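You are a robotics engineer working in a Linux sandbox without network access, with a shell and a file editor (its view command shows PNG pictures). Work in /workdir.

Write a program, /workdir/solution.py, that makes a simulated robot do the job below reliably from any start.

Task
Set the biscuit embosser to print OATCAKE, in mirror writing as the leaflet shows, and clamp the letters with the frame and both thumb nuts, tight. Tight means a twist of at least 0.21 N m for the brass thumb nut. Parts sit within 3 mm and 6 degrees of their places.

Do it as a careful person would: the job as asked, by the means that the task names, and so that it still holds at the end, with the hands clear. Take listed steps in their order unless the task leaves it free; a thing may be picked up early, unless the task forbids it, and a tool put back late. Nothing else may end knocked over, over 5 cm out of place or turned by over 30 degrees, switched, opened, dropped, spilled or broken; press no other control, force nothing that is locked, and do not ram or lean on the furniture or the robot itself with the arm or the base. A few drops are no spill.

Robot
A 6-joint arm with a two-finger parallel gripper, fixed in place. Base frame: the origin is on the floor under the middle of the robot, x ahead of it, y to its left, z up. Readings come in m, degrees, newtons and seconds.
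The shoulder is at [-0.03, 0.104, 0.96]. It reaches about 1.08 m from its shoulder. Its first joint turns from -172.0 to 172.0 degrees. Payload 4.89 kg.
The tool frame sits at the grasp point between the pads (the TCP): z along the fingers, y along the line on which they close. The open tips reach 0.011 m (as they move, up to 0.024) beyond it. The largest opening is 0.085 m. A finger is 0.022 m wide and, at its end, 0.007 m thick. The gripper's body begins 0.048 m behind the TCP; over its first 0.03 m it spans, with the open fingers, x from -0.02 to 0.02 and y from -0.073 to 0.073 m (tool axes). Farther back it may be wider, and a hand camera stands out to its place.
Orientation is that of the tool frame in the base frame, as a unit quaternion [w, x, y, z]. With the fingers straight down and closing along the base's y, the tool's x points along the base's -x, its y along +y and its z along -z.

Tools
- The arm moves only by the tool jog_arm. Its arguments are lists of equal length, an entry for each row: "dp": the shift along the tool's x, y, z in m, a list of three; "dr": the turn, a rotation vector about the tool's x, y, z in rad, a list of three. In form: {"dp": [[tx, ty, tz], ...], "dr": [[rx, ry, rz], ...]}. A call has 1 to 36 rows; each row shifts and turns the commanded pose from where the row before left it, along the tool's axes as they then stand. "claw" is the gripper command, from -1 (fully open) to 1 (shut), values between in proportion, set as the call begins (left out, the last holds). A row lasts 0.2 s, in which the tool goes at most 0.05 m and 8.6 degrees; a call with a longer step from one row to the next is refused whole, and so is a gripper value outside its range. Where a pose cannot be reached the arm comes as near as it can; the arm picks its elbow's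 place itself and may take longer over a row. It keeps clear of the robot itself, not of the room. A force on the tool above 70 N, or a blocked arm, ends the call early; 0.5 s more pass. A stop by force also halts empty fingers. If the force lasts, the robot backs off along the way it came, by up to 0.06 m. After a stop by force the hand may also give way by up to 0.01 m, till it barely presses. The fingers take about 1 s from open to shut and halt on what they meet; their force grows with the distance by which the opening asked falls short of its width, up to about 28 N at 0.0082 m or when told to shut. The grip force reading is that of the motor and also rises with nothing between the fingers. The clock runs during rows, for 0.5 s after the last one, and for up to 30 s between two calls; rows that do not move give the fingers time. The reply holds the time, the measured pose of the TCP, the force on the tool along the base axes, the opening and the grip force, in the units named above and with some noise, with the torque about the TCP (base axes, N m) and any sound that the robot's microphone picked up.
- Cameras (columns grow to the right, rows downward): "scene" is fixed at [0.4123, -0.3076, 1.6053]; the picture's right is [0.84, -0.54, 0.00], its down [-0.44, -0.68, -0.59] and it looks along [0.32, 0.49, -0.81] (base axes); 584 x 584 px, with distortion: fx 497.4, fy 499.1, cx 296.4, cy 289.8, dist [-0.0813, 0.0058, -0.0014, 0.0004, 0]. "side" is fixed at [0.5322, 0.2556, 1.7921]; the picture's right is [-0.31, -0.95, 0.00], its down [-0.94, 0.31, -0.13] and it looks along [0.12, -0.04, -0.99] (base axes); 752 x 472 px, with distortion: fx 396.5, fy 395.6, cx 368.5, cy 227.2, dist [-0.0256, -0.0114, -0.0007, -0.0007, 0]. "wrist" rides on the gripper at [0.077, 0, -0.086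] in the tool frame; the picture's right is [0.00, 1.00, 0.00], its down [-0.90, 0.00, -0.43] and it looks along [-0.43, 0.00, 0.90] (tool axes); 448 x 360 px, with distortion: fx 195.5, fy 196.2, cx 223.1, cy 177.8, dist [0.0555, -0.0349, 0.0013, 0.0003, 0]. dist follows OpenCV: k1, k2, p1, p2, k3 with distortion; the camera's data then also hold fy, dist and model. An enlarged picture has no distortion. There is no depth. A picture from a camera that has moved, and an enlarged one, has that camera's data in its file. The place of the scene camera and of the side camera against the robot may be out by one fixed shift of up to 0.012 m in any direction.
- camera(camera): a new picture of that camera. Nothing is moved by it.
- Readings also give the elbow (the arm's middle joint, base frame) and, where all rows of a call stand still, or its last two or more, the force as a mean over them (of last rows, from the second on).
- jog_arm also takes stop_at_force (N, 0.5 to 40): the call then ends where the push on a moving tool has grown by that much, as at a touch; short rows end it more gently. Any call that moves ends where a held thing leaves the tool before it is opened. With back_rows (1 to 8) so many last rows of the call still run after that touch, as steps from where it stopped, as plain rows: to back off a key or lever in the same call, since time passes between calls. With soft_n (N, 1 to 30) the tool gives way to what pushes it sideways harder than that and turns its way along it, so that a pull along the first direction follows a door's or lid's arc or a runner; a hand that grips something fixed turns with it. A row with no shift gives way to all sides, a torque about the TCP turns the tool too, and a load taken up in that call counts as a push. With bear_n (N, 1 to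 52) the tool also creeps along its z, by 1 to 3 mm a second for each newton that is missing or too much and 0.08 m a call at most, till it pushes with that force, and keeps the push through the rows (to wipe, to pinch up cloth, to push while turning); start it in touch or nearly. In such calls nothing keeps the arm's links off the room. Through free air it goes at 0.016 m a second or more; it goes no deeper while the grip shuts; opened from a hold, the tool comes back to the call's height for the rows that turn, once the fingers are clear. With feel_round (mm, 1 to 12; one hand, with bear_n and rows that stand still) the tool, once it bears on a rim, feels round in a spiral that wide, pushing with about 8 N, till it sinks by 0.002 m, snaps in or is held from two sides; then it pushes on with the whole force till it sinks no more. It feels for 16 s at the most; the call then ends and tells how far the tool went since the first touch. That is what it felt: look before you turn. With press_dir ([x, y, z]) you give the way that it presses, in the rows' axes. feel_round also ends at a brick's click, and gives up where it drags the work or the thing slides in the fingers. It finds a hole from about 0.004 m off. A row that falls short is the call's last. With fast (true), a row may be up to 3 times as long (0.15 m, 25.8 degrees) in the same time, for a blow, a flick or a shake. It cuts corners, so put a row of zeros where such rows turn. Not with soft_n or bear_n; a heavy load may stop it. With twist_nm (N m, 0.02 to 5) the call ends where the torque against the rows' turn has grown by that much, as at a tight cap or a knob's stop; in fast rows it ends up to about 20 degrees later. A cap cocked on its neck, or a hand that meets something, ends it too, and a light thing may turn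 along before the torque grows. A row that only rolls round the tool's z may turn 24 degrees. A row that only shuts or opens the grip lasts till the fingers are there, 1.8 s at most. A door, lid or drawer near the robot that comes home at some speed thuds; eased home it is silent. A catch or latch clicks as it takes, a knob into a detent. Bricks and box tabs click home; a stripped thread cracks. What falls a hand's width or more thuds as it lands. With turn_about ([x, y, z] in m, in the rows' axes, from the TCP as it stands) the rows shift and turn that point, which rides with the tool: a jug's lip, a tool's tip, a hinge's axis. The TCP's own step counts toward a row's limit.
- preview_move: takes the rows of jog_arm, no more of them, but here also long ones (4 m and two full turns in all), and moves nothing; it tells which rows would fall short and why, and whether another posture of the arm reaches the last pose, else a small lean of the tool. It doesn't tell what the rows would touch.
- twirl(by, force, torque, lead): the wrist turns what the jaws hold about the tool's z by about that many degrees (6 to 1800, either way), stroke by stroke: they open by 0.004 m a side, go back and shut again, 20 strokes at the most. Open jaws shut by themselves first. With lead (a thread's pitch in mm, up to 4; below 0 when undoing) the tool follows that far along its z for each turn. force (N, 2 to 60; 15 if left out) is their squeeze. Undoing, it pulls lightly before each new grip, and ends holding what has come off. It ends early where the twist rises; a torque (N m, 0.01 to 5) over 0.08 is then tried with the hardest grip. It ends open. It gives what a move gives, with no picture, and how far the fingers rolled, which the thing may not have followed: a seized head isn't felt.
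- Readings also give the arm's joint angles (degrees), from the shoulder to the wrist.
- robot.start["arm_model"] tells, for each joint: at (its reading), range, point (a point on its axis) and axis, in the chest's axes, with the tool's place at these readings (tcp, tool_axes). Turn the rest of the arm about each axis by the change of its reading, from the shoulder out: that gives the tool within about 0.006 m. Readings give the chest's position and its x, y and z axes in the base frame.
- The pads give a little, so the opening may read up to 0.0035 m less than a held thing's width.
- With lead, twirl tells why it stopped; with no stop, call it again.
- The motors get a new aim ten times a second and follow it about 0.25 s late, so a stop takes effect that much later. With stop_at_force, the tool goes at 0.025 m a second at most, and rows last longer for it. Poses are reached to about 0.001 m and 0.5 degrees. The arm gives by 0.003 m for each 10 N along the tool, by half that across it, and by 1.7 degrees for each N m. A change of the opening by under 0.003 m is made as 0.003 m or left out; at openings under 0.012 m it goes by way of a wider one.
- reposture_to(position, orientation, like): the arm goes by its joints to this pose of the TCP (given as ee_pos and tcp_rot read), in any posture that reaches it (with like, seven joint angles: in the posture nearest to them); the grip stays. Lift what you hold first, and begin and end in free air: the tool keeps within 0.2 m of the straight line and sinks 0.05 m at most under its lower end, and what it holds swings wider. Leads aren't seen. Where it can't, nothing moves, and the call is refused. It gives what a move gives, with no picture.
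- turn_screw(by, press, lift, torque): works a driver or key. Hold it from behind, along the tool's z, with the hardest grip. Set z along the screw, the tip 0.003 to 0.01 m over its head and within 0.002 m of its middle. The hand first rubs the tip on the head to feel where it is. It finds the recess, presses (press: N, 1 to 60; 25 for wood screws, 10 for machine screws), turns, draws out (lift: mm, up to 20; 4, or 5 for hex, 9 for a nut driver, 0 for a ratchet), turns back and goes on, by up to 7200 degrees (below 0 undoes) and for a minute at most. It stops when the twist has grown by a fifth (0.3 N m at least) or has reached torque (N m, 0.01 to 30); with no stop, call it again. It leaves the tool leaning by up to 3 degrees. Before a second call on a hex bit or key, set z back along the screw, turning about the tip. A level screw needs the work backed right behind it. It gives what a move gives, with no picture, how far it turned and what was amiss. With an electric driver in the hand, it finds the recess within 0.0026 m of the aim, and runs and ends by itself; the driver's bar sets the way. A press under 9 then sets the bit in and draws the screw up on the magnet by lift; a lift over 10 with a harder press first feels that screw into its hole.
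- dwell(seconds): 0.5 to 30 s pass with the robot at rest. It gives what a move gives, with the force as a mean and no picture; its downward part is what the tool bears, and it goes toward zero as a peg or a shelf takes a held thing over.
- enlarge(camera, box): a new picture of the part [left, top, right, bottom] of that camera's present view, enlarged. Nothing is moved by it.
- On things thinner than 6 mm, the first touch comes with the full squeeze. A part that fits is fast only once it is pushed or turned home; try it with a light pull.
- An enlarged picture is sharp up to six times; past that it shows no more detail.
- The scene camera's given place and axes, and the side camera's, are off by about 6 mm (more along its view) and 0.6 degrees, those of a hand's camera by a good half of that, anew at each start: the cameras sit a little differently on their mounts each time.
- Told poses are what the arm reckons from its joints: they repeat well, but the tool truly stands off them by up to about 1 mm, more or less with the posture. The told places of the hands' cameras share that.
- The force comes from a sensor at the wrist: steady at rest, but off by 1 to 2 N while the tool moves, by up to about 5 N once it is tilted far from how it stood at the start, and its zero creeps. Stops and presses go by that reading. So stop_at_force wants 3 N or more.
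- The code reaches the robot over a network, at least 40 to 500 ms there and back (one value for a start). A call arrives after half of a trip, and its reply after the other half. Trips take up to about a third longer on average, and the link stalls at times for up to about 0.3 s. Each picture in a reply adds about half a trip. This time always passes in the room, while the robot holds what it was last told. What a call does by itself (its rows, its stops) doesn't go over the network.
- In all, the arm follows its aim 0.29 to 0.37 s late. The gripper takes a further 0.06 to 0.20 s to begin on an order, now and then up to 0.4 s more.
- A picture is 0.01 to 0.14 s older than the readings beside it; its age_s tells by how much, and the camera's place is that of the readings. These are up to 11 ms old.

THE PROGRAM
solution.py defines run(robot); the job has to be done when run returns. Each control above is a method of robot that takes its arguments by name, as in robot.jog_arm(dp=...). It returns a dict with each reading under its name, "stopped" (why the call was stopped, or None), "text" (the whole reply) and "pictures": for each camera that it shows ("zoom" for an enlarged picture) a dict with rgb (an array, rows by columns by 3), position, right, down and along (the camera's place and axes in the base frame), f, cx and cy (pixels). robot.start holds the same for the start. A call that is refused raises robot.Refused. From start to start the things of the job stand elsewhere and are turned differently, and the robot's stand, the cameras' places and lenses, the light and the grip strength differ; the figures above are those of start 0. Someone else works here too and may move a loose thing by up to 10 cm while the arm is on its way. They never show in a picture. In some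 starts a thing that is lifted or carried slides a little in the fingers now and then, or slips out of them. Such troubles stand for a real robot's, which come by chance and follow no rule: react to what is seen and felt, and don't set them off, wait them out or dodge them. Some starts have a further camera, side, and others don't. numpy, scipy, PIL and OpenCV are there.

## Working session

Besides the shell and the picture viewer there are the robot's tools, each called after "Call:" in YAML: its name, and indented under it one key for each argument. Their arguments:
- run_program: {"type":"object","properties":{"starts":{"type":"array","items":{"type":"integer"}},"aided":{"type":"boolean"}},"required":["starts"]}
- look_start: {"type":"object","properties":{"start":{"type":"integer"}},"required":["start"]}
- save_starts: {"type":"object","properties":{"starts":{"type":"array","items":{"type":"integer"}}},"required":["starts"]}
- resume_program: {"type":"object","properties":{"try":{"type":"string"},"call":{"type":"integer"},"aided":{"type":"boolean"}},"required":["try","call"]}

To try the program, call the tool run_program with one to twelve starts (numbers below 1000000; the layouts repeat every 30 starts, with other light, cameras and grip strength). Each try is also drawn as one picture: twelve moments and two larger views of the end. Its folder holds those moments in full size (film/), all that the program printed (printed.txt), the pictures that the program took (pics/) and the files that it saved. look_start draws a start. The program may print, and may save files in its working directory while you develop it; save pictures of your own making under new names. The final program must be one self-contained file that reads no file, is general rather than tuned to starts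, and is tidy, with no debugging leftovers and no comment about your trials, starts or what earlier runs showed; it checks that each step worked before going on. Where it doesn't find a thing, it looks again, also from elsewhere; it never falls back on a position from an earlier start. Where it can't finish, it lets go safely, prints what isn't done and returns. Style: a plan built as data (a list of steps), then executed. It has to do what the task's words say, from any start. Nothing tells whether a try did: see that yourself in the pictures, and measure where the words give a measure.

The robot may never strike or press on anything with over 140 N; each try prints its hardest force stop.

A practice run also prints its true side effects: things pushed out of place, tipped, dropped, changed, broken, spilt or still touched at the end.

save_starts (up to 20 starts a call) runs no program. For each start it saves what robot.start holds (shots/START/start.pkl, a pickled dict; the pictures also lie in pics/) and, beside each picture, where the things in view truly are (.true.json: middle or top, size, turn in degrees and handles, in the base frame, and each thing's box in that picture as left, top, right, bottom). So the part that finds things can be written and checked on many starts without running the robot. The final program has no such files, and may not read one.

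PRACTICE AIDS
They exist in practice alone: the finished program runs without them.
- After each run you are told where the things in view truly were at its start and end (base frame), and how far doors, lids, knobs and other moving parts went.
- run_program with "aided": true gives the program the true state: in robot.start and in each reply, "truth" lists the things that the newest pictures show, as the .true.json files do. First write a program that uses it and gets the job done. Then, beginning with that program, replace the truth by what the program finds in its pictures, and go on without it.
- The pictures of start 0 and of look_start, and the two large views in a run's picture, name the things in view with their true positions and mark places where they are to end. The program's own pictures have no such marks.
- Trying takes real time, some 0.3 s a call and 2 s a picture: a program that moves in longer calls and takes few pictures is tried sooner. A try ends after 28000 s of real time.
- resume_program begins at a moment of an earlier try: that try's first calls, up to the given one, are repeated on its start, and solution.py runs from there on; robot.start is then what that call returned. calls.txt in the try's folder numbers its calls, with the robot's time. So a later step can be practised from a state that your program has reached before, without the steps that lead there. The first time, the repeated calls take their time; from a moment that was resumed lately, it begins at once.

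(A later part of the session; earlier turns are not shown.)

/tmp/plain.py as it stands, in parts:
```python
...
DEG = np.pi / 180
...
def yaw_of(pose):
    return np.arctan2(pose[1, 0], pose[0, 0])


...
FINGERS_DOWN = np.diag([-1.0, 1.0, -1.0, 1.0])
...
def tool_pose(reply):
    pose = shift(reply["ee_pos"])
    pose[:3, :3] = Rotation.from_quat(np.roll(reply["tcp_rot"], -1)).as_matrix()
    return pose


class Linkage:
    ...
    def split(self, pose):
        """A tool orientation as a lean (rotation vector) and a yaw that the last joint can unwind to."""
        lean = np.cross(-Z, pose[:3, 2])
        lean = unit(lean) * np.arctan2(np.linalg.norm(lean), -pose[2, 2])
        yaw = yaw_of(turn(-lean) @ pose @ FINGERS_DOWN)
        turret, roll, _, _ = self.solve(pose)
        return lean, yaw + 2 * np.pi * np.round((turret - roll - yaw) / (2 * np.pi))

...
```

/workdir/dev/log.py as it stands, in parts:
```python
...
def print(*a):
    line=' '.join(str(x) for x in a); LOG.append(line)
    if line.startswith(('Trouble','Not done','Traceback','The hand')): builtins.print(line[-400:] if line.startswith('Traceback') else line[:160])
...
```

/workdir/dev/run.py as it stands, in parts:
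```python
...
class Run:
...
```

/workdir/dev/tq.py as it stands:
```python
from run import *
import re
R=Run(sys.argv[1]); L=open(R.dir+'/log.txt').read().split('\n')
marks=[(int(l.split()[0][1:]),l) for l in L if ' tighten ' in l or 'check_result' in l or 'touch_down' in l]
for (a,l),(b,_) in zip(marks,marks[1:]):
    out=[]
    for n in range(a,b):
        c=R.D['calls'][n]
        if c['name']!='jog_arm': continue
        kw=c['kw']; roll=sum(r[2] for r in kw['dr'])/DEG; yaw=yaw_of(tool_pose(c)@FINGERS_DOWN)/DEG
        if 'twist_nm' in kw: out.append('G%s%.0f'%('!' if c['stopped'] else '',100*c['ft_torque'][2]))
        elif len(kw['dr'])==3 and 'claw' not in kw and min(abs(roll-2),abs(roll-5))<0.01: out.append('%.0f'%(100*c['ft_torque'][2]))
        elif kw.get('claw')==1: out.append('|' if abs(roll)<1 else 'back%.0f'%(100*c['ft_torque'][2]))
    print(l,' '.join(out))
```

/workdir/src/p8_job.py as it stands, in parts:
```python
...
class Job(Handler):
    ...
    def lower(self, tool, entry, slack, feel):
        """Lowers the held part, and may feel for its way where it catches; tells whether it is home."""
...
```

```bash
cd /workdir; grep -v "fit[0-9]* [A-Z] v\|set_block" runs/022_start75/log.txt | sed -n '1,/pick/p' | cut -c1-200 | head -120
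```

```text
#0 t0 v0 survey
       fit0 board v [0] [ 0.51  3.77 -0.04 -0.   -0.   -0.38] 0.97
       fit1 frame v [1, 2, 3] [-0.59 -1.05  5.32 -0.   -0.   -0.17] 0.95
       fit2 board v [6, 7, 8] [-1.25  0.63  2.19  0.   -0.    0.03] 0.63
       fit3 frame v [6, 7, 8] [-0.03 -0.35  1.3   0.   -0.   -0.2 ] 0.97
       fit4 frame v [6, 7, 8] [ 0.01 -0.86 -9.24 -0.    0.   -0.17] 0.97
       fit5 frame v [6, 7, 8] [-0.01 -1.18  3.82 -1.18  0.33 -0.08] 0.98
       fit6 frame v [6, 7, 8] [-0.01 -0.9  -9.02 -0.86 -0.08 -0.22] 0.97
       fit7 bed v [14, 15, 6] [-0.78 -2.35 -0.   -0.   -0.    0.07] 0.77
       fit8 bed v [14, 15, 6] [-0.04  0.06 -0.34 -0.   -0.   -0.01] 0.78
       identify O [757.7 174.6 749.5] yaw 2.4 tilt 0.0 0.94 v [11]
       identify C [762.7 105.7 749.5] yaw 107.8 tilt 0.0 0.79 v [11, 12]
       identify R [854.9 369.5 749.5] yaw -94.5 tilt 0.0 0.87 v [10, 11]
       identify T [786.6 348.6 749.5] yaw 3.8 tilt 0.0 0.82 v [10, 11]
       identify A [ 819.6 -248.1  749.5] yaw -63.7 tilt 0.0 0.87 v [13]
       identify E [ 893.  -244.   749.5] yaw 22.9 tilt 0.0 0.83 v [13]
       identify L [ 764.5 -100.2  749.5] yaw -81.4 tilt 0.0 0.92 v [12]
       identify K [591.7 190.5 739.5] yaw 86.7 tilt 0.0 0.95 v [8]
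       identify K [598.7 142.3 739.5] yaw -12.5 tilt 0.0 0.24 v [7, 8]
#32 t58 v16 inspect 1
       identify A [610.2 139.7 747.9] yaw -95.9 tilt 28.4 0.86 v [16, 17, 18, 19]
       identify nut [632.  309.4 749.5] yaw -12.7 tilt 0.0 0.87 v [8, 9]
#40 t77 v20 inspect 4
       identify nut [638.7 311.8 752.4] yaw 24.7 tilt 42.7 0.31 v [20, 21, 22, 23]
       identify nut [642.3 -78.2 749.5] yaw -5.0 tilt 0.0 0.86 v [7]
       fit9 board v [24, 25, 26] [ 0.73  0.85  0.88 -0.   -0.    0.1 ] 0.68
       fit10 frame v [24, 25, 26] [ 0.88 -0.85  4.03 -0.   -0.   -0.25] 0.88
       fit11 frame v [24, 25, 26] [ 0.89 -0.85 -7.96 -0.   -0.   -0.25] 0.88
       fit12 frame v [24, 25, 26] [ 1.07 -0.94  4.22 -1.26 -0.11 -0.27] 0.87
       fit13 frame v [24, 25, 26] [ 1.05 -0.93 -7.78 -1.26 -0.11 -0.27] 0.88
       fit14 assembly v [25, 26, 29] [ 1.15  0.27 -0.    0.    0.   -0.2 ] 0.70
       fit15 assembly v [25, 26, 29] [ 0.58  0.81 -0.    0.   -0.   -0.54] 0.67
       fit16 assembly v [25, 26, 29] [ 1.14 -4.15  0.    0.   -0.    0.09] 0.17
       fit17 bed v [32, 33, 24] [-0.49 -1.69 -0.   -0.    0.    0.07] 0.74
       fit18 bed v [32, 33, 24] [-0.03  0.02 -0.11  0.    0.   -0.01] 0.74
       identify C [762.9 105.7 749.4] yaw 108.0 tilt 0.0 0.77 v [25, 29, 30]
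       identify C [758.1 175.3 749.4] yaw -177.5 tilt 0.0 0.77 v [25, 29, 30]
       identify R [854.9 369.7 749.4] yaw -93.4 tilt 0.0 0.83 v [28, 29]
       identify T [786.5 348.7 749.4] yaw 3.6 tilt 0.0 0.91 v [28, 29]
       identify A [ 820.1 -248.5  749.4] yaw -63.7 tilt 0.0 0.82 v [31]
       identify L [ 765.1 -100.1  749.4] yaw -79.9 tilt 0.0 0.80 v [24, 30, 31]
       identify K [592.1 190.8 739.4] yaw 87.5 tilt 0.0 0.77 v [25, 26]
       identify E [ 893.6 -244.7  749.4] yaw 23.8 tilt 0.0 0.94 v [31]
       identify A [597.7 147.4 739.4] yaw -73.7 tilt 0.0 0.27 v [25, 26]
#68 t133 v34 inspect 1
       identify A [610.2 139.7 747.8] yaw -95.9 tilt 28.4 0.85 v [34, 35, 36, 37]
       identify nut [632.2 309.2 749.4] yaw 17.7 tilt 0.0 0.89 v [26, 27]
#76 t152 v38 inspect 4
       identify nut [631.7 310.1 749.9] yaw 15.3 tilt 0.4 0.92 v [38, 39, 40, 41]
       fit19 nut v [38, 39, 40] [ 0.1  -0.05  0.    0.    0.    0.34] 0.92
       identify nut [642.8 -78.3 749.4] yaw 21.2 tilt 0.0 0.91 v [24, 25]
       fit20 board v [42, 43, 44] [-0.57  0.82 -0.02 -0.    0.   -0.36] 0.72
       fit21 frame v [42, 43, 44] [-0.89 -1.25  3.79 -0.    0.    0.11] 0.94
       fit22 frame v [42, 43, 44] [-0.89 -1.25 -8.22 -0.    0.    0.11] 0.94
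       fit23 frame v [42, 43, 44] [-0.99 -1.38  4.04 -0.95  0.07  0.13] 0.94
       fit24 frame v [42, 43, 44] [-0.98 -1.38 -7.97 -0.95  0.07  0.13] 0.94
       fit25 assembly v [43, 44, 47] [-1.22 -1.8   0.   -0.   -0.    0.42] 0.68
       fit26 assembly v [43, 44, 47] [-0.17  0.5   0.   -0.   -0.    0.12] 0.68
       fit27 assembly v [43, 44, 47] [-1.54 -4.73  0.   -0.   -0.    0.51] 0.19
       fit28 bed v [50, 51, 42] [-0.16 -0.21  0.   -0.   -0.   -0.12] 0.76
       fit29 bed v [50, 51, 42] [-0.04 -0.08  0.3  -0.   -0.   -0.02] 0.76
       identify R [854.5 369.6 749.7] yaw -94.2 tilt 0.0 0.87 v [46, 47]
       identify C [762.3 106.  749.7] yaw 108.2 tilt 0.0 0.76 v [44, 47, 48]
       identify C [757.2 174.3 749.7] yaw -177.3 tilt 0.0 0.85 v [44, 47]
       identify L [764.5 -99.7 749.7] yaw -81.3 tilt 0.0 0.80 v [43, 48, 49]
       identify T [786.2 348.7 749.7] yaw 3.7 tilt 0.0 0.83 v [46, 47]
       identify A [ 819.3 -248.5  749.7] yaw -63.7 tilt 0.0 0.80 v [48, 49]
       identify E [ 892.5 -244.7  749.7] yaw 23.4 tilt 0.0 0.81 v [48, 49]
       identify K [591.7 190.4 739.7] yaw 86.0 tilt 0.0 0.83 v [44]
       identify A [598.  137.  739.7] yaw -108.7 tilt 0.0 0.35 v [43, 44]
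#104 t207 v52 inspect 1
       identify A [610.1 139.7 747.8] yaw -95.9 tilt 28.4 0.85 v [52, 53, 54, 55]
       identify nut [631.6 309.4 749.7] yaw 3.0 tilt 0.0 0.85 v [44, 45]
#112 t227 v56 inspect 4
       identify nut [638.8 312.  752.6] yaw 25.6 tilt 43.3 0.30 v [56, 57, 58, 59]
       identify nut [642.3 -77.4 749.7] yaw 26.0 tilt 0.0 0.80 v [42, 43]
       identify blank [634.1 310.  749.7] yaw 91.8 tilt 0.0 0.37 v [44, 45]
#120 t244 v60 inspect 0
       identify blank [628.8 315.5 745.9] yaw 72.4 tilt 44.1 0.17 v [60, 61, 62, 63]
Trouble at 'bring the bed within reach': not found: nut, O
#128 t260 v64 let_go
#129 t262 v64 survey
       fit30 board v [64, 65, 66] [ 0.06 -1.85  2.26  0.   -0.    0.2 ] 0.68
       fit31 frame v [64, 65, 66] [-1.03 -0.64  1.97 -0.    0.   -0.06] 0.99
       fit32 frame v [64, 65, 66] [ -1.02  -0.65 -10.    -0.     0.    -0.07] 0.99
       fit33 frame v [64, 65, 66] [-1.01 -1.09  3.38 -0.93  0.06 -0.05] 0.98
       fit34 frame v [64, 65, 66] [-1.01 -1.11 -8.56 -0.96  0.05 -0.05] 0.98
       fit35 assembly v [65, 66, 69] [-1.15 -1.88 -0.    0.   -0.    0.11] 0.72
       fit36 assembly v [65, 66, 69] [ 0.25  0.37 -0.    0.   -0.    0.05] 0.71
       fit37 assembly v [65, 66, 69] [-1.87  4.55  0.   -0.    0.    0.  ] 0.28
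       fit38 bed v [72, 73, 64] [-0.   -0.42 -0.   -0.   -0.   -0.05] 0.79
       fit39 bed v [72, 73, 64] [-0.03  0.05 -0.23 -0.   -0.   -0.01] 0.79
       identify O [757.6 174.9 749.5] yaw -177.3 tilt 0.0 0.95 v [69]
       identify C [762.6 105.9 749.5] yaw 108.1 tilt 0.0 0.78 v [69, 70]
       identify R [854.7 369.4 749.5] yaw -94.8 tilt 0.0 0.84 v [68, 69]
       identify T [786.4 348.5 749.5] yaw 3.6 tilt 0.0 0.80 v [68, 69]
       identify A [ 819.7 -248.3  749.5] yaw -63.9 tilt 0.0 0.88 v [71]
       identify E [ 893.1 -244.3  749.5] yaw 22.9 tilt 0.0 0.84 v [71]
       identify K [591.6 190.6 739.5] yaw 86.9 tilt 0.0 0.96 v [66]
       identify L [ 764.5 -100.   749.5] yaw -81.2 tilt 0.0 0.91 v [70]
       identify A [596.1 143.1 739.5] yaw -80.4 tilt 0.0 0.35 v [65, 66]
#149 t299 v74 inspect 1
       identify A [610.3 139.8 747.8] yaw -95.9 tilt 28.4 0.85 v [74, 75, 76, 77]
       identify nut [632.  309.4 749.5] yaw 17.6 tilt 0.0 0.84 v [66, 67]
#157 t318 v78 inspect 4
       identify nut [638.6 311.8 752.5] yaw 22.6 tilt 42.3 0.32 v [78, 79, 80, 81]
       identify nut [642.  -78.6 749.5] yaw 22.5 tilt 0.0 0.86 v [65]
       fit40 board v [82, 83, 84] [ 0.19  1.15  0.65  0.   -0.    0.2 ] 0.66
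       fit41 frame v [82, 83, 84] [ 1.08 -0.87  3.79 -0.   -0.   -0.26] 0.86
       fit42 frame v [82, 83, 84] [ 1.07 -0.87 -8.2  -0.   -0.   -0.26] 0.86
       fit43 frame v [82, 83, 84] [ 1.2  -0.98  4.01 -1.22 -0.19 -0.3 ] 0.84
       fit44 frame v [82, 83, 84] [ 1.2  -0.98 -7.98 -1.23 -0.19 -0.31] 0.85
       fit45 assembly v [83, 84, 87] [-0.28  0.38 -0.    0.    0.   -0.22] 0.67
       fit46 assembly v [83, 84, 87] [ 0.85  0.79 -0.    0.   -0.   -0.63] 0.69
       fit47 assembly v [83, 84, 87] [ 0.98 -3.9   0.    0.    0.    0.  ] 0.16
       fit48 bed v [90, 91, 82] [-0.61 -0.87 -0.   -0.    0.    0.58] 0.75
       fit49 bed v [90, 91, 82] [-0.03  0.03 -0.13 -0.    0.   -0.  ] 0.74
       identify C [763.  105.5 749.4] yaw 108.5 tilt 0.0 0.74 v [83, 87, 88]
       identify O [758.2 175.1 749.4] yaw 1.4 tilt 0.0 0.77 v [83, 87, 88]
       identify R [854.8 369.4 749.4] yaw -93.3 tilt 0.0 0.80 v [86, 87]
```

```bash
cd /workdir; sed -n '/lay_frame/,/put_nut/p' runs/022_start81/log.txt | cut -c1-230 | grep -v "set_block" | head -110 | grep -v "identify"; echo; sed -n '/set_block 0/,/Trouble/p' runs/022_start76/log.txt | cut -c1-230 | head -30
```

```text
#377 t721 v130 lay_frame
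#377 t721 v130 pick frame grip(c0.0 w52) 0.068
       fit95 frame v [130, 131, 132] [-1.06 -0.02  1.59 -0.   -0.   -0.1 ] 0.89
#390 t740 v136   hold change [ 0.61 -0.05 -0.1  -0.01 -0.07  0.27] total [ 0.9  -0.05 -0.3  -0.01 -0.07  0.27] v 133 [0.84]
       fit96 assembly v [136, 137, 138] [ 0.25  0.68  0.    0.   -0.    0.03] 0.65
#393 t740 v139 lower 0.026 0.003 0
     #399 {'dp': 17, 'stop_at_force': 6} p [874.8 173.3 803.8] F [-0.1, 0.1, 0.5] T [-0.02, -0.05, 0.01] w 0.0521 stopped in row 13: the force on the tool changed by as much as was ask
     #400 {'dp': 4, 'bear_n': 8} p [875.  173.4 803.6] F [-1.2, -0.1, 5.4] T [-0.12, 0.03, 0.03] w 0.0521 None
#400 t756 v139   lowered False [ -0.17  -0.18 -12.04  -0.17   0.4   -0.12]
#405 t759 v142   hold change [-0.13 -0.11  0.08 -0.01 -5.36 -0.48] total [ 0.77 -0.16 -0.22 -0.01 -5.44 -0.21] v 139 [0.36, 0.4, 0.38, 0.78, 0.78, 0.83, 0.83, 0.74, 0.82]
       fit97 assembly v [142, 143, 144] [ 0.13 -1.27 -0.    0.    0.    0.04] 0.13
Trouble at 'lay the frame over the letters': the bed is not where it was
#408 t759 v145 let_go
#409 t764 v145 set_down
     #412 {'dp': 10, 'stop_at_force': 4} p [675.5 199.  784.9] F [-0.2, -0.2, -0.8] T [0.12, -0.02, 0.03] w 0.0521 stopped in row 9: the force on the tool changed by as much as was aske
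#414 t775 v145 survey
       fit98 board v [145, 146, 147] [ 0.11  0.41  2.73  0.   -0.    0.07] 0.58
       fit99 frame v [145, 146, 147] [-0.24 -0.13  3.32 -0.    0.   -0.02] 0.93
       fit100 frame v [145, 146, 147] [-0.25 -0.13 -8.7  -0.    0.   -0.02] 0.93
       fit101 frame v [145, 146, 147] [-0.19 -0.75  5.25 -1.83 -0.23 -0.1 ] 0.97
       fit102 frame v [145, 146, 147] [-0.18 -0.76 -6.72 -1.84 -0.23 -0.1 ] 0.97
       fit103 assembly v [146, 147, 150] [-0.76 -1.5   0.    0.    0.   -0.14] 0.75
       fit104 assembly v [146, 147, 150] [ 2.4  -0.83  0.   -0.   -0.   -0.29] 0.13
       fit105 assembly v [146, 147, 150] [ 1.35 -5.91 -0.   -0.    0.    0.08] 0.15
       fit106 assembly v [153, 154] [-0.64  0.3   0.    0.   -0.   -0.13] 0.64
       fit107 T v [153, 154] [ 0.49  0.09 -0.    0.   -0.   -0.19] 0.78
       fit108 E v [153, 154] [ 0.13  0.04  0.    0.   -0.    0.05] 0.81
       fit109 C v [153, 154] [ 0.18  0.07 -0.    0.   -0.   -0.36] 0.73
       fit110 A v [153, 154] [ 0.15 -0.05  0.   -0.   -0.   -0.45] 0.90
       fit111 A v [153, 154] [-0.42  0.02 -0.    0.    0.   -0.12] 0.81
       fit112 O v [153, 154] [-0.3   0.32  0.    0.    0.   -0.77] 0.87
       fit113 K v [153, 154] [-0.46  0.07 -0.    0.   -0.   -0.32] 0.71
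   level 749.5 [('bed', [849, 164, 774], 0), ('T', [853, 138, 777], 0), ('E', [840, 241, 777], 0), ('C', [849, 164, 777], 0), ('A', [856, 112, 777], 0), ('A', [846, 190, 777], 0), ('O', [859, 86, 777], 0), ('K', [843, 215, 777], 0
#434 t814 v155 ready_bed
#434 t814 v155 check_letters
       fit114 assembly v [155, 156] [-0.35  0.23  0.    0.   -0.   -0.01] 0.67
       fit115 T v [155, 156] [ 0.92  0.04 -0.    0.   -0.   -0.3 ] 0.76
       fit116 E v [155, 156] [ 0.4  -0.22  0.   -0.   -0.    0.08] 0.79
       fit117 C v [155, 156] [ 0.6  -0.02 -0.    0.   -0.   -0.73] 0.70
       fit118 A v [155, 156] [ 0.54  0.06  0.    0.   -0.   -0.57] 0.88
       fit119 A v [155, 156] [-0.02 -0.09 -0.    0.    0.   -0.09] 0.83
       fit120 O v [155, 156] [-0.69  0.23  0.    0.    0.   -0.73] 0.90
       fit121 K v [155, 156] [-0.12 -0.02 -0.    0.   -0.   -0.26] 0.76
#438 t826 v157 lay_frame
#438 t826 v157 pick frame grip(c0.0 w52) 0.068
       fit122 frame v [157, 158, 159] [-0.77  0.46  0.2   0.    0.   -0.12] 0.91
#451 t846 v163   hold change [ 0.11 -0.11 -0.12 -0.02  0.01  0.02] total [-0.21 -0.11 -0.67 -0.02  0.01  0.02] v 160 [0.84]
       fit123 assembly v [163, 164, 165] [ 0.78  0.45  0.    0.   -0.    0.15] 0.65
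#454 t846 v166 lower 0.026 0.003 0
     #460 {'dp': 17, 'stop_at_force': 6} p [849.8 163.2 804.1] F [0.2, 0.9, -2.1] T [0.02, 0.03, 0.01] w 0.0521 stopped in row 13: the force on the tool changed by as much as was ask
     #461 {'dp': 4, 'bear_n': 8} p [850.  163.3 804. ] F [-3.0, 0.3, 8.3] T [-0.02, 0.09, 0.02] w 0.0521 None
#461 t861 v166   lowered False [ -0.12   0.2  -12.07  -0.04   0.31   0.07]
#466 t864 v169   hold change [ 0.08 -0.04  0.05 -0.01 -5.31 -0.12] total [-0.14 -0.15 -0.62 -0.03 -5.3  -0.1 ] v 166 [0.41, 0.43, 0.39, 0.78, 0.78, 0.83, 0.83, 0.73, 0.82]
       fit124 assembly v [169, 170, 171] [ 0.5   0.68 -0.   -0.    0.   -0.56] 0.15
Trouble at 'lay the frame over the letters': the bed is not where it was
#469 t864 v172 let_go
#470 t869 v172 set_down
     #473 {'dp': 10, 'stop_at_force': 4} p [676.2 198.4 785.5] F [0.1, 0.1, -0.1] T [-0.04, 0.0, 0.01] w 0.0521 stopped in row 9: the force on the tool changed by as much as was aske
#475 t880 v172 survey
       fit125 board v [172, 173, 174] [-0.13 -0.32  3.94  0.   -0.   -0.04] 0.57
       fit126 frame v [172, 173, 174] [-0.1  -0.98  3.28 -0.    0.    0.24] 0.93
       fit127 frame v [172, 173, 174] [-0.1  -0.98 -8.73 -0.    0.    0.24] 0.93
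       fit128 frame v [172, 173, 174] [-0.06 -1.64  5.31 -1.99 -0.14  0.18] 0.98
       fit129 frame v [172, 173, 174] [-0.06 -1.67 -6.58 -2.07 -0.19  0.17] 0.98
       fit130 assembly v [173, 174, 177] [-0.73 -0.95  0.    0.    0.    0.11] 0.76
       fit131 assembly v [173, 174, 177] [ 1.52 -0.5   0.    0.   -0.   -1.15] 0.13
       fit132 assembly v [173, 174, 177] [ 1.81 -5.81 -0.    0.    0.    0.19] 0.17
       fit133 assembly v [180, 181] [-0.25  0.46  0.    0.    0.   -0.28] 0.67
       fit134 T v [180, 181] [-0.01  0.09 -0.   -0.   -0.   -0.03] 0.87
       fit135 E v [180, 181] [-0.29  0.03  0.   -0.   -0.    0.32] 0.79
       fit136 C v [180, 181] [-0.38  0.13 -0.   -0.    0.    0.14] 0.77
       fit137 A v [180, 181] [ 0.08  0.06 -0.   -0.   -0.   -1.16] 0.81
       fit138 A v [180, 181] [-0.88 -0.01 -0.   -0.   -0.   -0.3 ] 0.85
       fit139 O v [180, 181] [ 0.02  0.29  0.    0.   -0.   -0.47] 0.90
       fit140 K v [180, 181] [-0.5   0.01 -0.   -0.    0.   -0.33] 0.71
   level 749.5 [('bed', [825, 157, 774], 0), ('T', [833, 133, 777], 0), ('E', [801, 232, 777], 0), ('C', [825, 157, 777], 0), ('A', [841, 108, 777], 0), ('A', [817, 182, 777], 0), ('O', [849, 83, 777], 0), ('K', [809, 207, 777], 0
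#495 t919 v182 ready_bed
#495 t919 v182 check_letters
       fit141 assembly v [182, 183] [-0.05 -0.15  0.   -0.   -0.    0.02] 0.68
       fit142 T v [182, 183] [ 0.22  0.1  -0.   -0.   -0.   -0.03] 0.89
       fit143 E v [182, 183] [-0.44 -0.01  0.   -0.   -0.    0.19] 0.76
       fit144 C v [182, 183] [-0.1   0.13 -0.   -0.    0.    0.22] 0.80
       fit145 A v [182, 183] [ 0.44  0.05 -0.   -0.   -0.   -0.45] 0.85
       fit146 A v [182, 183] [-0.54 -0.   -0.   -0.   -0.   -0.24] 0.86
       fit147 O v [182, 183] [-0.67  0.23  0.    0.   -0.   -1.03] 0.89
       fit148 K v [182, 183] [-0.58  0.01 -0.   -0.    0.   -0.16] 0.73
#499 t931 v184 lay_frame
#499 t931 v184 pick frame grip(c0.0 w52) 0.068
       fit149 frame v [184, 185, 186] [-0.88  0.22  0.08  0.   -0.   -0.15] 0.92
#512 t950 v190   hold change [ 0.17 -0.11 -0.07 -0.01 -0.09  0.07] total [-0.12 -0.11 -0.36 -0.01 -0.09  0.07] v 187 [0.85]
       fit150 assembly v [190, 191, 192] [-0.    0.61  0.    0.   -0.    0.18] 0.66
#515 t950 v193 lower 0.026 0.003 0
     #521 {'dp': 17, 'stop_at_force': 6} p [826.  157.5 803.8] F [0.3, -0.5, -1.6] T [0.06, 0.04, 0.03] w 0.0521 stopped in row 12: the force on the tool changed by as much as was ask
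     #522 {'dp': 4, 'bear_n': 8} p [825.8 157.7 796.4] F [-0.4, -0.2, 1.1] T [0.3, 0.05, 0.06] w 0.0521 None
#522 t966 v193   lowered False [-0.2  -0.05 -4.78  0.09 -0.55  0.03]
#527 t970 v196   hold change [ 0.04 -0.01  0.03 -0.01 -2.86 -0.26] total [-0.07 -0.12 -0.33 -0.02 -2.95 -0.19] v 193 [0.53, 0.56, 0.55, 0.79, 0.81, 0.84, 0.84, 0.78, 0.84]
       fit151 assembly v [196, 197, 198] [ 0.18  0.18  0.    0.   -0.    0.01] 0.66
#530 t970 v199 lower 0.026 0.003 1
     #536 {'dp': 17, 'stop_at_force': 6} p [826.2 156.3 793. ] F [-1.3, 0.2, -0.5] T [-0.16, -0.02, -0.16] w 0.0521 stopped in row 17: the force on the tool changed by as much as was ask
#536 t985 v199   lowered True [ 0.05  0.2  -1.45 -0.11 -0.1  -0.01]
       fit152 frame v [199, 200, 201] [ 0.11 -0.31  1.6  -0.    0.05 -0.01] 0.83
#541 t989 v202 put_nut 1

#102 t202 v38 set_block 0
#102 t202 v38 pick O grip(c0.0 w26) 0.042
       fit19 O v [38] [-1.11 -0.58  0.    0.    0.    0.22] 0.88
#111 t222 v40   hold change [-0.26 -0.12  0.03 -0.02  0.   -0.1 ] total [-0.05 -0.12  0.47 -0.02  0.   -0.1 ] v 39 [0.57, 0.56, 0.58, 0.44, 0.54, 0.59, 0.58, 0.27, 0.19]
       fit20 bed v [40, 41] [-0.51 -0.04 -0.    0.    0.    0.18] 0.79
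#113 t222 v42 lower 0.008 0.003 0
     #119 {'dp': 8, 'stop_at_force': 6} p [912.4 121.5 798.8] F [0.5, 0.1, 0.2] T [0.0, 0.11, -0.02] w 0.0261 stopped in row 8: the force on the tool changed by as much as was aske
#119 t235 v42   lowered True [ 0.13  0.04 -0.03 -0.26 -0.1  -0.36]
       fit21 bed v [42, 43] [ 3.35  0.45 -0.    0.    0.   -0.17] 0.76
       fit22 O v [42] [-3.08 -0.35  0.    0.    0.    0.5 ] 0.72
Trouble at 'set letter 1, O': the O does not sit in its pocket
#168 t336 v66 set_block 0
#168 t336 v66 set_block 6
#168 t336 v66 pick E grip(c0.0 w26) 0.042
       fit34 E v [66] [-0.48 -0.08  0.   -0.    0.   -0.06] 0.92
#177 t363 v68   hold change [-0.19 -0.15  0.01 -0.04 -0.01 -0.18] total [ 0.76 -0.15 -0.05 -0.04 -0.01 -0.18] v 67 [0.91]
       fit35 bed v [68, 69] [-0.07  0.05 -0.   -0.    0.    0.01] 0.89
#179 t363 v70 lower 0.008 0.003 0
     #185 {'dp': 8, 'stop_at_force': 6} p [894.1 277.3 799.3] F [0.2, 1.5, -0.2] T [-0.06, 0.05, -0.02] w 0.0261 stopped in row 8: the force on the tool changed by as much as was aske
#185 t376 v70   lowered True [-0.52  0.38 -0.01 -0.2  -0.    0.13]
       fit36 bed v [70, 71] [-0.03  0.25 -0.    0.    0.    0.09] 0.89
       fit37 E v [70] [-0.32 -0.55  0.   -0.    0.   -0.  ] 0.92
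#189 t379 v72 set_block 5
#189 t379 v72 restage K
#189 t379 v72 pick K grip(c1.9 w26) 0.042
       fit38 K v [72] [-0.36 -0.38  0.32  0.03 -0.12  0.4 ] 0.91
#196 t395 v73 set_down
     #199 {'dp': 10, 'stop_at_force': 4} p [704.3 505.8 788.3] F [-1.1, 0.2, 1.1] T [-0.13, -0.14, -0.15] w 0.0261 stopped in row 9: the force on the tool changed by as much as was aske
       fit39 K v [73] [ 1.38  0.48 -0.   -0.   -0.   -0.22] 0.91
#203 t413 v74 pick K grip(c0.0 w26) 0.042
```

```bash
cd /workdir; for d in runs/022_*; do echo $d $(grep -c "lowered False" $d/log.txt) $(grep -A9 "lower 0.026" $d/log.txt | grep lowered | cut -d' ' -f6- | tr -s ' ' | tr '\n' ' '); done; cd dev; for s in 35 62 68 85 88; do python3 tq.py 022_start$s | cut -c1-420; done
```

```text
runs/022_start35 1 lowered False [ -0.35 -0.56 -18.19 -0.19 0.06 0.11] lowered True [-0.98 0.43 -1.18 1.89 0.17 0.15]
runs/022_start60 0
runs/022_start61 1 lowered True [ 0.63 -0.04 -2. -0.24 -0.19 0.01]
runs/022_start62 1 lowered False [ 0.12 -0.45 -18.05 -0.17 -0.06 0.02] lowered True [ 2.01 0.05 0.31 0. 0.06 -0.24]
runs/022_start68 3 lowered False [ 0.1 -0.1 -18.36 -0.24 -0.42 0.05] lowered True [ 0.33 0.76 -0.77 -0.24 -0.2 -0.29]
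runs/022_start73 0 lowered True [-0.12 0.07 -0.44 -0.12 0.09 0.26]
runs/022_start75 4 lowered True [ 0.13 0.4 -0.82 0. -0.15 0.07]
runs/022_start76 3 lowered False [ 0.34 0.28 -4.51 -0.02 0.03 -0.2 ] lowered True [-0.23 0.22 -0.94 -0.02 0.03 -0.14]
runs/022_start80 3 lowered False [ 0.42 -0.16 -17.97 -0.24 0.23 0.19] lowered True [-1.13 3.93 0.21 -0. 0.66 3.96]
runs/022_start81 7 lowered False [ -0.17 -0.18 -12.04 -0.17 0.4 -0.12] lowered False [ -0.12 0.2 -12.07 -0.04 0.31 0.07] lowered False [-0.2 -0.05 -4.78 0.09 -0.55 0.03] lowered True [ 0.05 0.2 -1.45 -0.11 -0.1 -0.01]
runs/022_start85 0 lowered True [ 0.29 -0.14 -0.82 0.03 -0.23 -0.15]
runs/022_start88 3 lowered True [-0.03 -0. -0.72 0.08 -0.01 0.09]
#434 t857 v98 touch_down -1 | G4 | G-1 | G1 | G2 | G4 | G1 | G2 | G0 | G4 | G4 | G!-5 11 12 | G!-4 14 13 15 16 back0 back1
#512 t1011 v100 tighten 1 0.15 | G1 | G3 | G4 | G4 | G2 | G4 | G4 | G6 | G3 | G!-11 8 | G!-8 8 11 13 6 14 11 17 13 23 | 3 -4 22 20
#592 t1163 v102 tighten -1 0.15 | G!-10 15 15 20 17
#607 t1187 v104 tighten 1 0.36 | 9 3 3 -1 -3 1 20 26 27 28 26 31 31 33 29 28 27 26 22 23 24 22 22 17 18 14 11 | 18 16 18 13 13 12 8 4 0 1 0 -4 14 29 33 35 30 26 26 23 22 23 21 21 21 17 14 | 20 21 21 17 16 16 14 9 9 5 1 -1 -4 -6 16 30 38 36 29 30 24 23 24 23 22 21 18 | 25 22 22 20 15 14 15 13 10 9 8 1 0 -1 -4 -7 21 35 29 33 30 24 27 25 26 22 22 | 29
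#741 t1405 v106 tighten -1 0.36 | 16 19 15 13 13 10 6 4 3 -2 -3 -5 13 23 23 24 25 27 25 28 31 31 28 26 26 26 16 23 | 32 28 27 28 28 24 27 21 19 18 21 18 14 13 10 9 8 7 5 2 -4 -7 13 22 38 26 29 | 8 23 31 29 29 28 27 22 22 21 23 21 20 16 15 13 13 13 8 10 5 1 1 -3 1 22 36 | -6 -4 3 25 35 33 29 32
#461 t768 v106 touch_down -1 | G3 | G2 | G1 | G0 | G0 | G4 | G2 | G1 | G2 | G!-4 7 12 12 | G!-5 15 18 19 back-5 back0
#534 t892 v108 tighten 1 0.15 | G0 | G0 | G4 | G1 | G0 | G1 | G3 | G10 | G!-8 6 4 7 8 8 6 9 9 15 | G!-16 -7 16 12 20 17
#605 t1005 v110 tighten -1 0.15 | G!-13 13 15 11 19 14 24 25
#623 t1030 v112 tighten 1 0.36 | 16 16 14 10 4 4 1 -8 1 18 20 30 31 31 31 36 30 42 37 36 41 43
#654 t1072 v114 tighten -1 0.36 | 33 26 32 26 26 25 26 25 22 18 14 16 14 9 0 -2 18 32 27 42 40
#554 t1064 v124 touch_down -1 | G3 | G5 | G5 | G3 | G8 | G6 | G4 | G5 | G7 | G!-3 9 12 13 | G!-6 16 19 22 back0 back2
#627 t1201 v126 tighten 1 0.15 | G5 | G5 | G7 | G7 | G6 | G6 | G4 | G4 | G10 | G!-7 9 11 10 12 | G!-8 18 14 15 15 23 20
#699 t1331 v128 tighten -1 0.15 | G!-9 11 14 20 17 16 25 28
#717 t1358 v130 tighten 1 0.36 | 29 29 32 35 37 38 41 36 34 31 34 29 28 26 25 26 20 19 15 11 9 4 1 -4 -6 -3 26 38 | -3 -10 -8 10 29 43 45
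#765 t1432 v132 tighten -1 0.36 | 25 25 27 30 35 29 29 27 24 22 20 19 17 17 12 11 7 2 -1 -7 -5 18 32 36 46 37 34 | -6 -8 18 30 37 44 39 46 52
#450 t914 v103 touch_down -1 | G2 | G1 | G0 | G1 | G0 | G0 | G1 | G2 | G!-11 6 9 10 17 | 14 back-6 back-6
#515 t1044 v105 tighten 1 0.15 | G1 | G1 | G0 | G0 | G3 | G5 | G!-11 6 5 7 6 6 8 10 8 12 | G!-7 15
#572 t1153 v107 tighten -1 0.15 | G!-15 8 10 10 14 12 13 16 18
#591 t1184 v109 tighten 1 0.36 | 22 29 29 32 35 36
#606 t1210 v111 tighten -1 0.36 | 7 2 -8 -3 16 20 20 19 20 21 28 21 25 29 26 34 34 36 40
#480 t829 v111 touch_down -1 | G4 | G6 | G6 | G3 | G3 | G2 | G5 | G!-4 7 9 | G!-9 12 13 18 18 back-4 back-3
#543 t943 v113 tighten 1 0.15 | G3 | G3 | G5 | G3 | G5 | G4 | G7 | G!-9 5 7 | G!-10 9 9 11 13 12 18 16 17 21
#606 t1052 v115 tighten -1 0.15 | G!-13 14 15 16 14 17 23 24
#624 t1078 v117 tighten 1 0.36 | 30 27 28 33 45 33 37 34 33 30 31 28 23 17 16 11 8 -4 -5 21 42 43
#655 t1123 v119 tighten -1 0.36 | 34 26 34 25 21 22 17 12 6 -3 -5 16 34 31 29 40 37 34 41 40
```

```bash
cd /workdir/dev; cat > calls.py <<'EOF'
from run import *
R=Run(sys.argv[1])
for n in range(int(sys.argv[2]),int(sys.argv[3])+1):
    c=R.D['calls'][n-1]
    if c['name']!='jog_arm': print(n,c['name']); continue
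    kw=c['kw']; T=tool_pose(c)
    print(n,'t%.1f'%c['t'],len(kw['dp']),np.round(np.sum(kw['dp'],0)*1e3,1),{k:round(v,2) for k,v in kw.items() if k not in('dp','dr')},'p',np.round(T[:3,3]*1e3,1),'yaw %.1f'%(yaw_of(T@FINGERS_DOWN)/DEG),'F',c['wrist_force'],'T',c['ft_torque'],'w',c['gripper_width'],(c['stopped'] or '')[:30],[l for l in c['text'].split('\n') if 'sound' in l.lower()])
EOF
python3 calls.py 022_start81 394 404; python3 calls.py 022_start81 457 464;  python3 run.py 022_start81 v136 v137 v138 v142 v143 v144
```

```text
394 t745.2 4 [-14.  -48.9  -1.5] {} p [875.4 173.  830.3] yaw 86.1 F [-0.3, -0.5, -2.0] T [0.07, -0.05, 0.0] w 0.0521  []
395 t746.6 2 [-0.2  0.6  7.7] {'stop_at_force': 6} p [874.9 173.9 822.3] yaw 86.1 F [0.1, -0.2, -2.0] T [0.03, 0.0, 0.01] w 0.0521  []
396 t748.1 3 [0. 0. 1.] {} p [874.6 173.4 821.5] yaw 86.1 F [0.0, -0.3, -1.8] T [0.04, -0.02, 0.01] w 0.0521  []
397 t749.6 3 [ 0.1 -0.2 -0.1] {} p [874.9 173.4 821.8] yaw 86.1 F [-0.1, -0.6, -1.5] T [0.09, -0.02, 0.0] w 0.0521  []
398 t751.1 3 [0.1 0.1 0.2] {} p [874.5 173.4 821.6] yaw 86.1 F [-0.1, -0.4, -2.0] T [0.05, -0.02, 0.01] w 0.0521  []
399 t754.5 17 [ 0.2 -0.2 33. ] {'stop_at_force': 6} p [874.8 173.3 803.8] yaw 86.2 F [-0.1, 0.1, 0.5] T [-0.02, -0.05, 0.01] w 0.0521 stopped in row 13: the force o []
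400 t756.2 4 [0. 0. 0.] {'bear_n': 8} p [875.  173.4 803.6] yaw 86.2 F [-1.2, -0.1, 5.4] T [-0.12, 0.03, 0.03] w 0.0521  []
401 t757.7 3 [  0.2   0.1 -26.9] {} p [875.  172.8 826.5] yaw 86.3 F [-0.2, 0.3, -2.3] T [0.05, -0.02, 0.02] w 0.0521  []
402 t759.4 4 [13.8 48.3  0.6] {} p [826.6 163.7 826.1] yaw 85.5 F [3.1, 2.5, -1.8] T [0.19, -0.1, -0.3] w 0.0521  []
403 enlarge
404 enlarge
457 t853.1 3 [-0.  0.  1.] {} p [850.4 163.  822.9] yaw 97.5 F [0.1, 0.1, -2.1] T [-0.01, 0.0, 0.01] w 0.0521  []
458 t854.6 3 [-0.2  0.2  1. ] {} p [850.4 163.  821.3] yaw 97.5 F [0.0, -0.2, -1.9] T [0.03, 0.0, 0.02] w 0.0521  []
459 t856.1 3 [-0.2  0.1 -0.6] {} p [850.8 163.1 821.8] yaw 97.5 F [0.1, -0.1, -1.9] T [0.0, 0.02, 0.03] w 0.0521  []
460 t859.4 17 [-0.2  0.4 32.9] {'stop_at_force': 6} p [849.8 163.2 804.1] yaw 97.2 F [0.2, 0.9, -2.1] T [0.02, 0.03, 0.01] w 0.0521 stopped in row 13: the force o []
461 t861.1 4 [0. 0. 0.] {'bear_n': 8} p [850.  163.3 804. ] yaw 97.3 F [-3.0, 0.3, 8.3] T [-0.02, 0.09, 0.02] w 0.0521  []
462 t862.6 3 [  0.2   0.  -26.6] {} p [849.4 163.4 825.3] yaw 97.3 F [-0.3, 1.4, -2.9] T [0.04, -0.01, 0.02] w 0.0521  []
463 t864.4 4 [ 3.9 49.6  0.6] {} p [802.3 153.  825.8] yaw 96.5 F [3.8, 0.5, -2.1] T [0.1, -0.09, -0.39] w 0.0521  []
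464 enlarge
```

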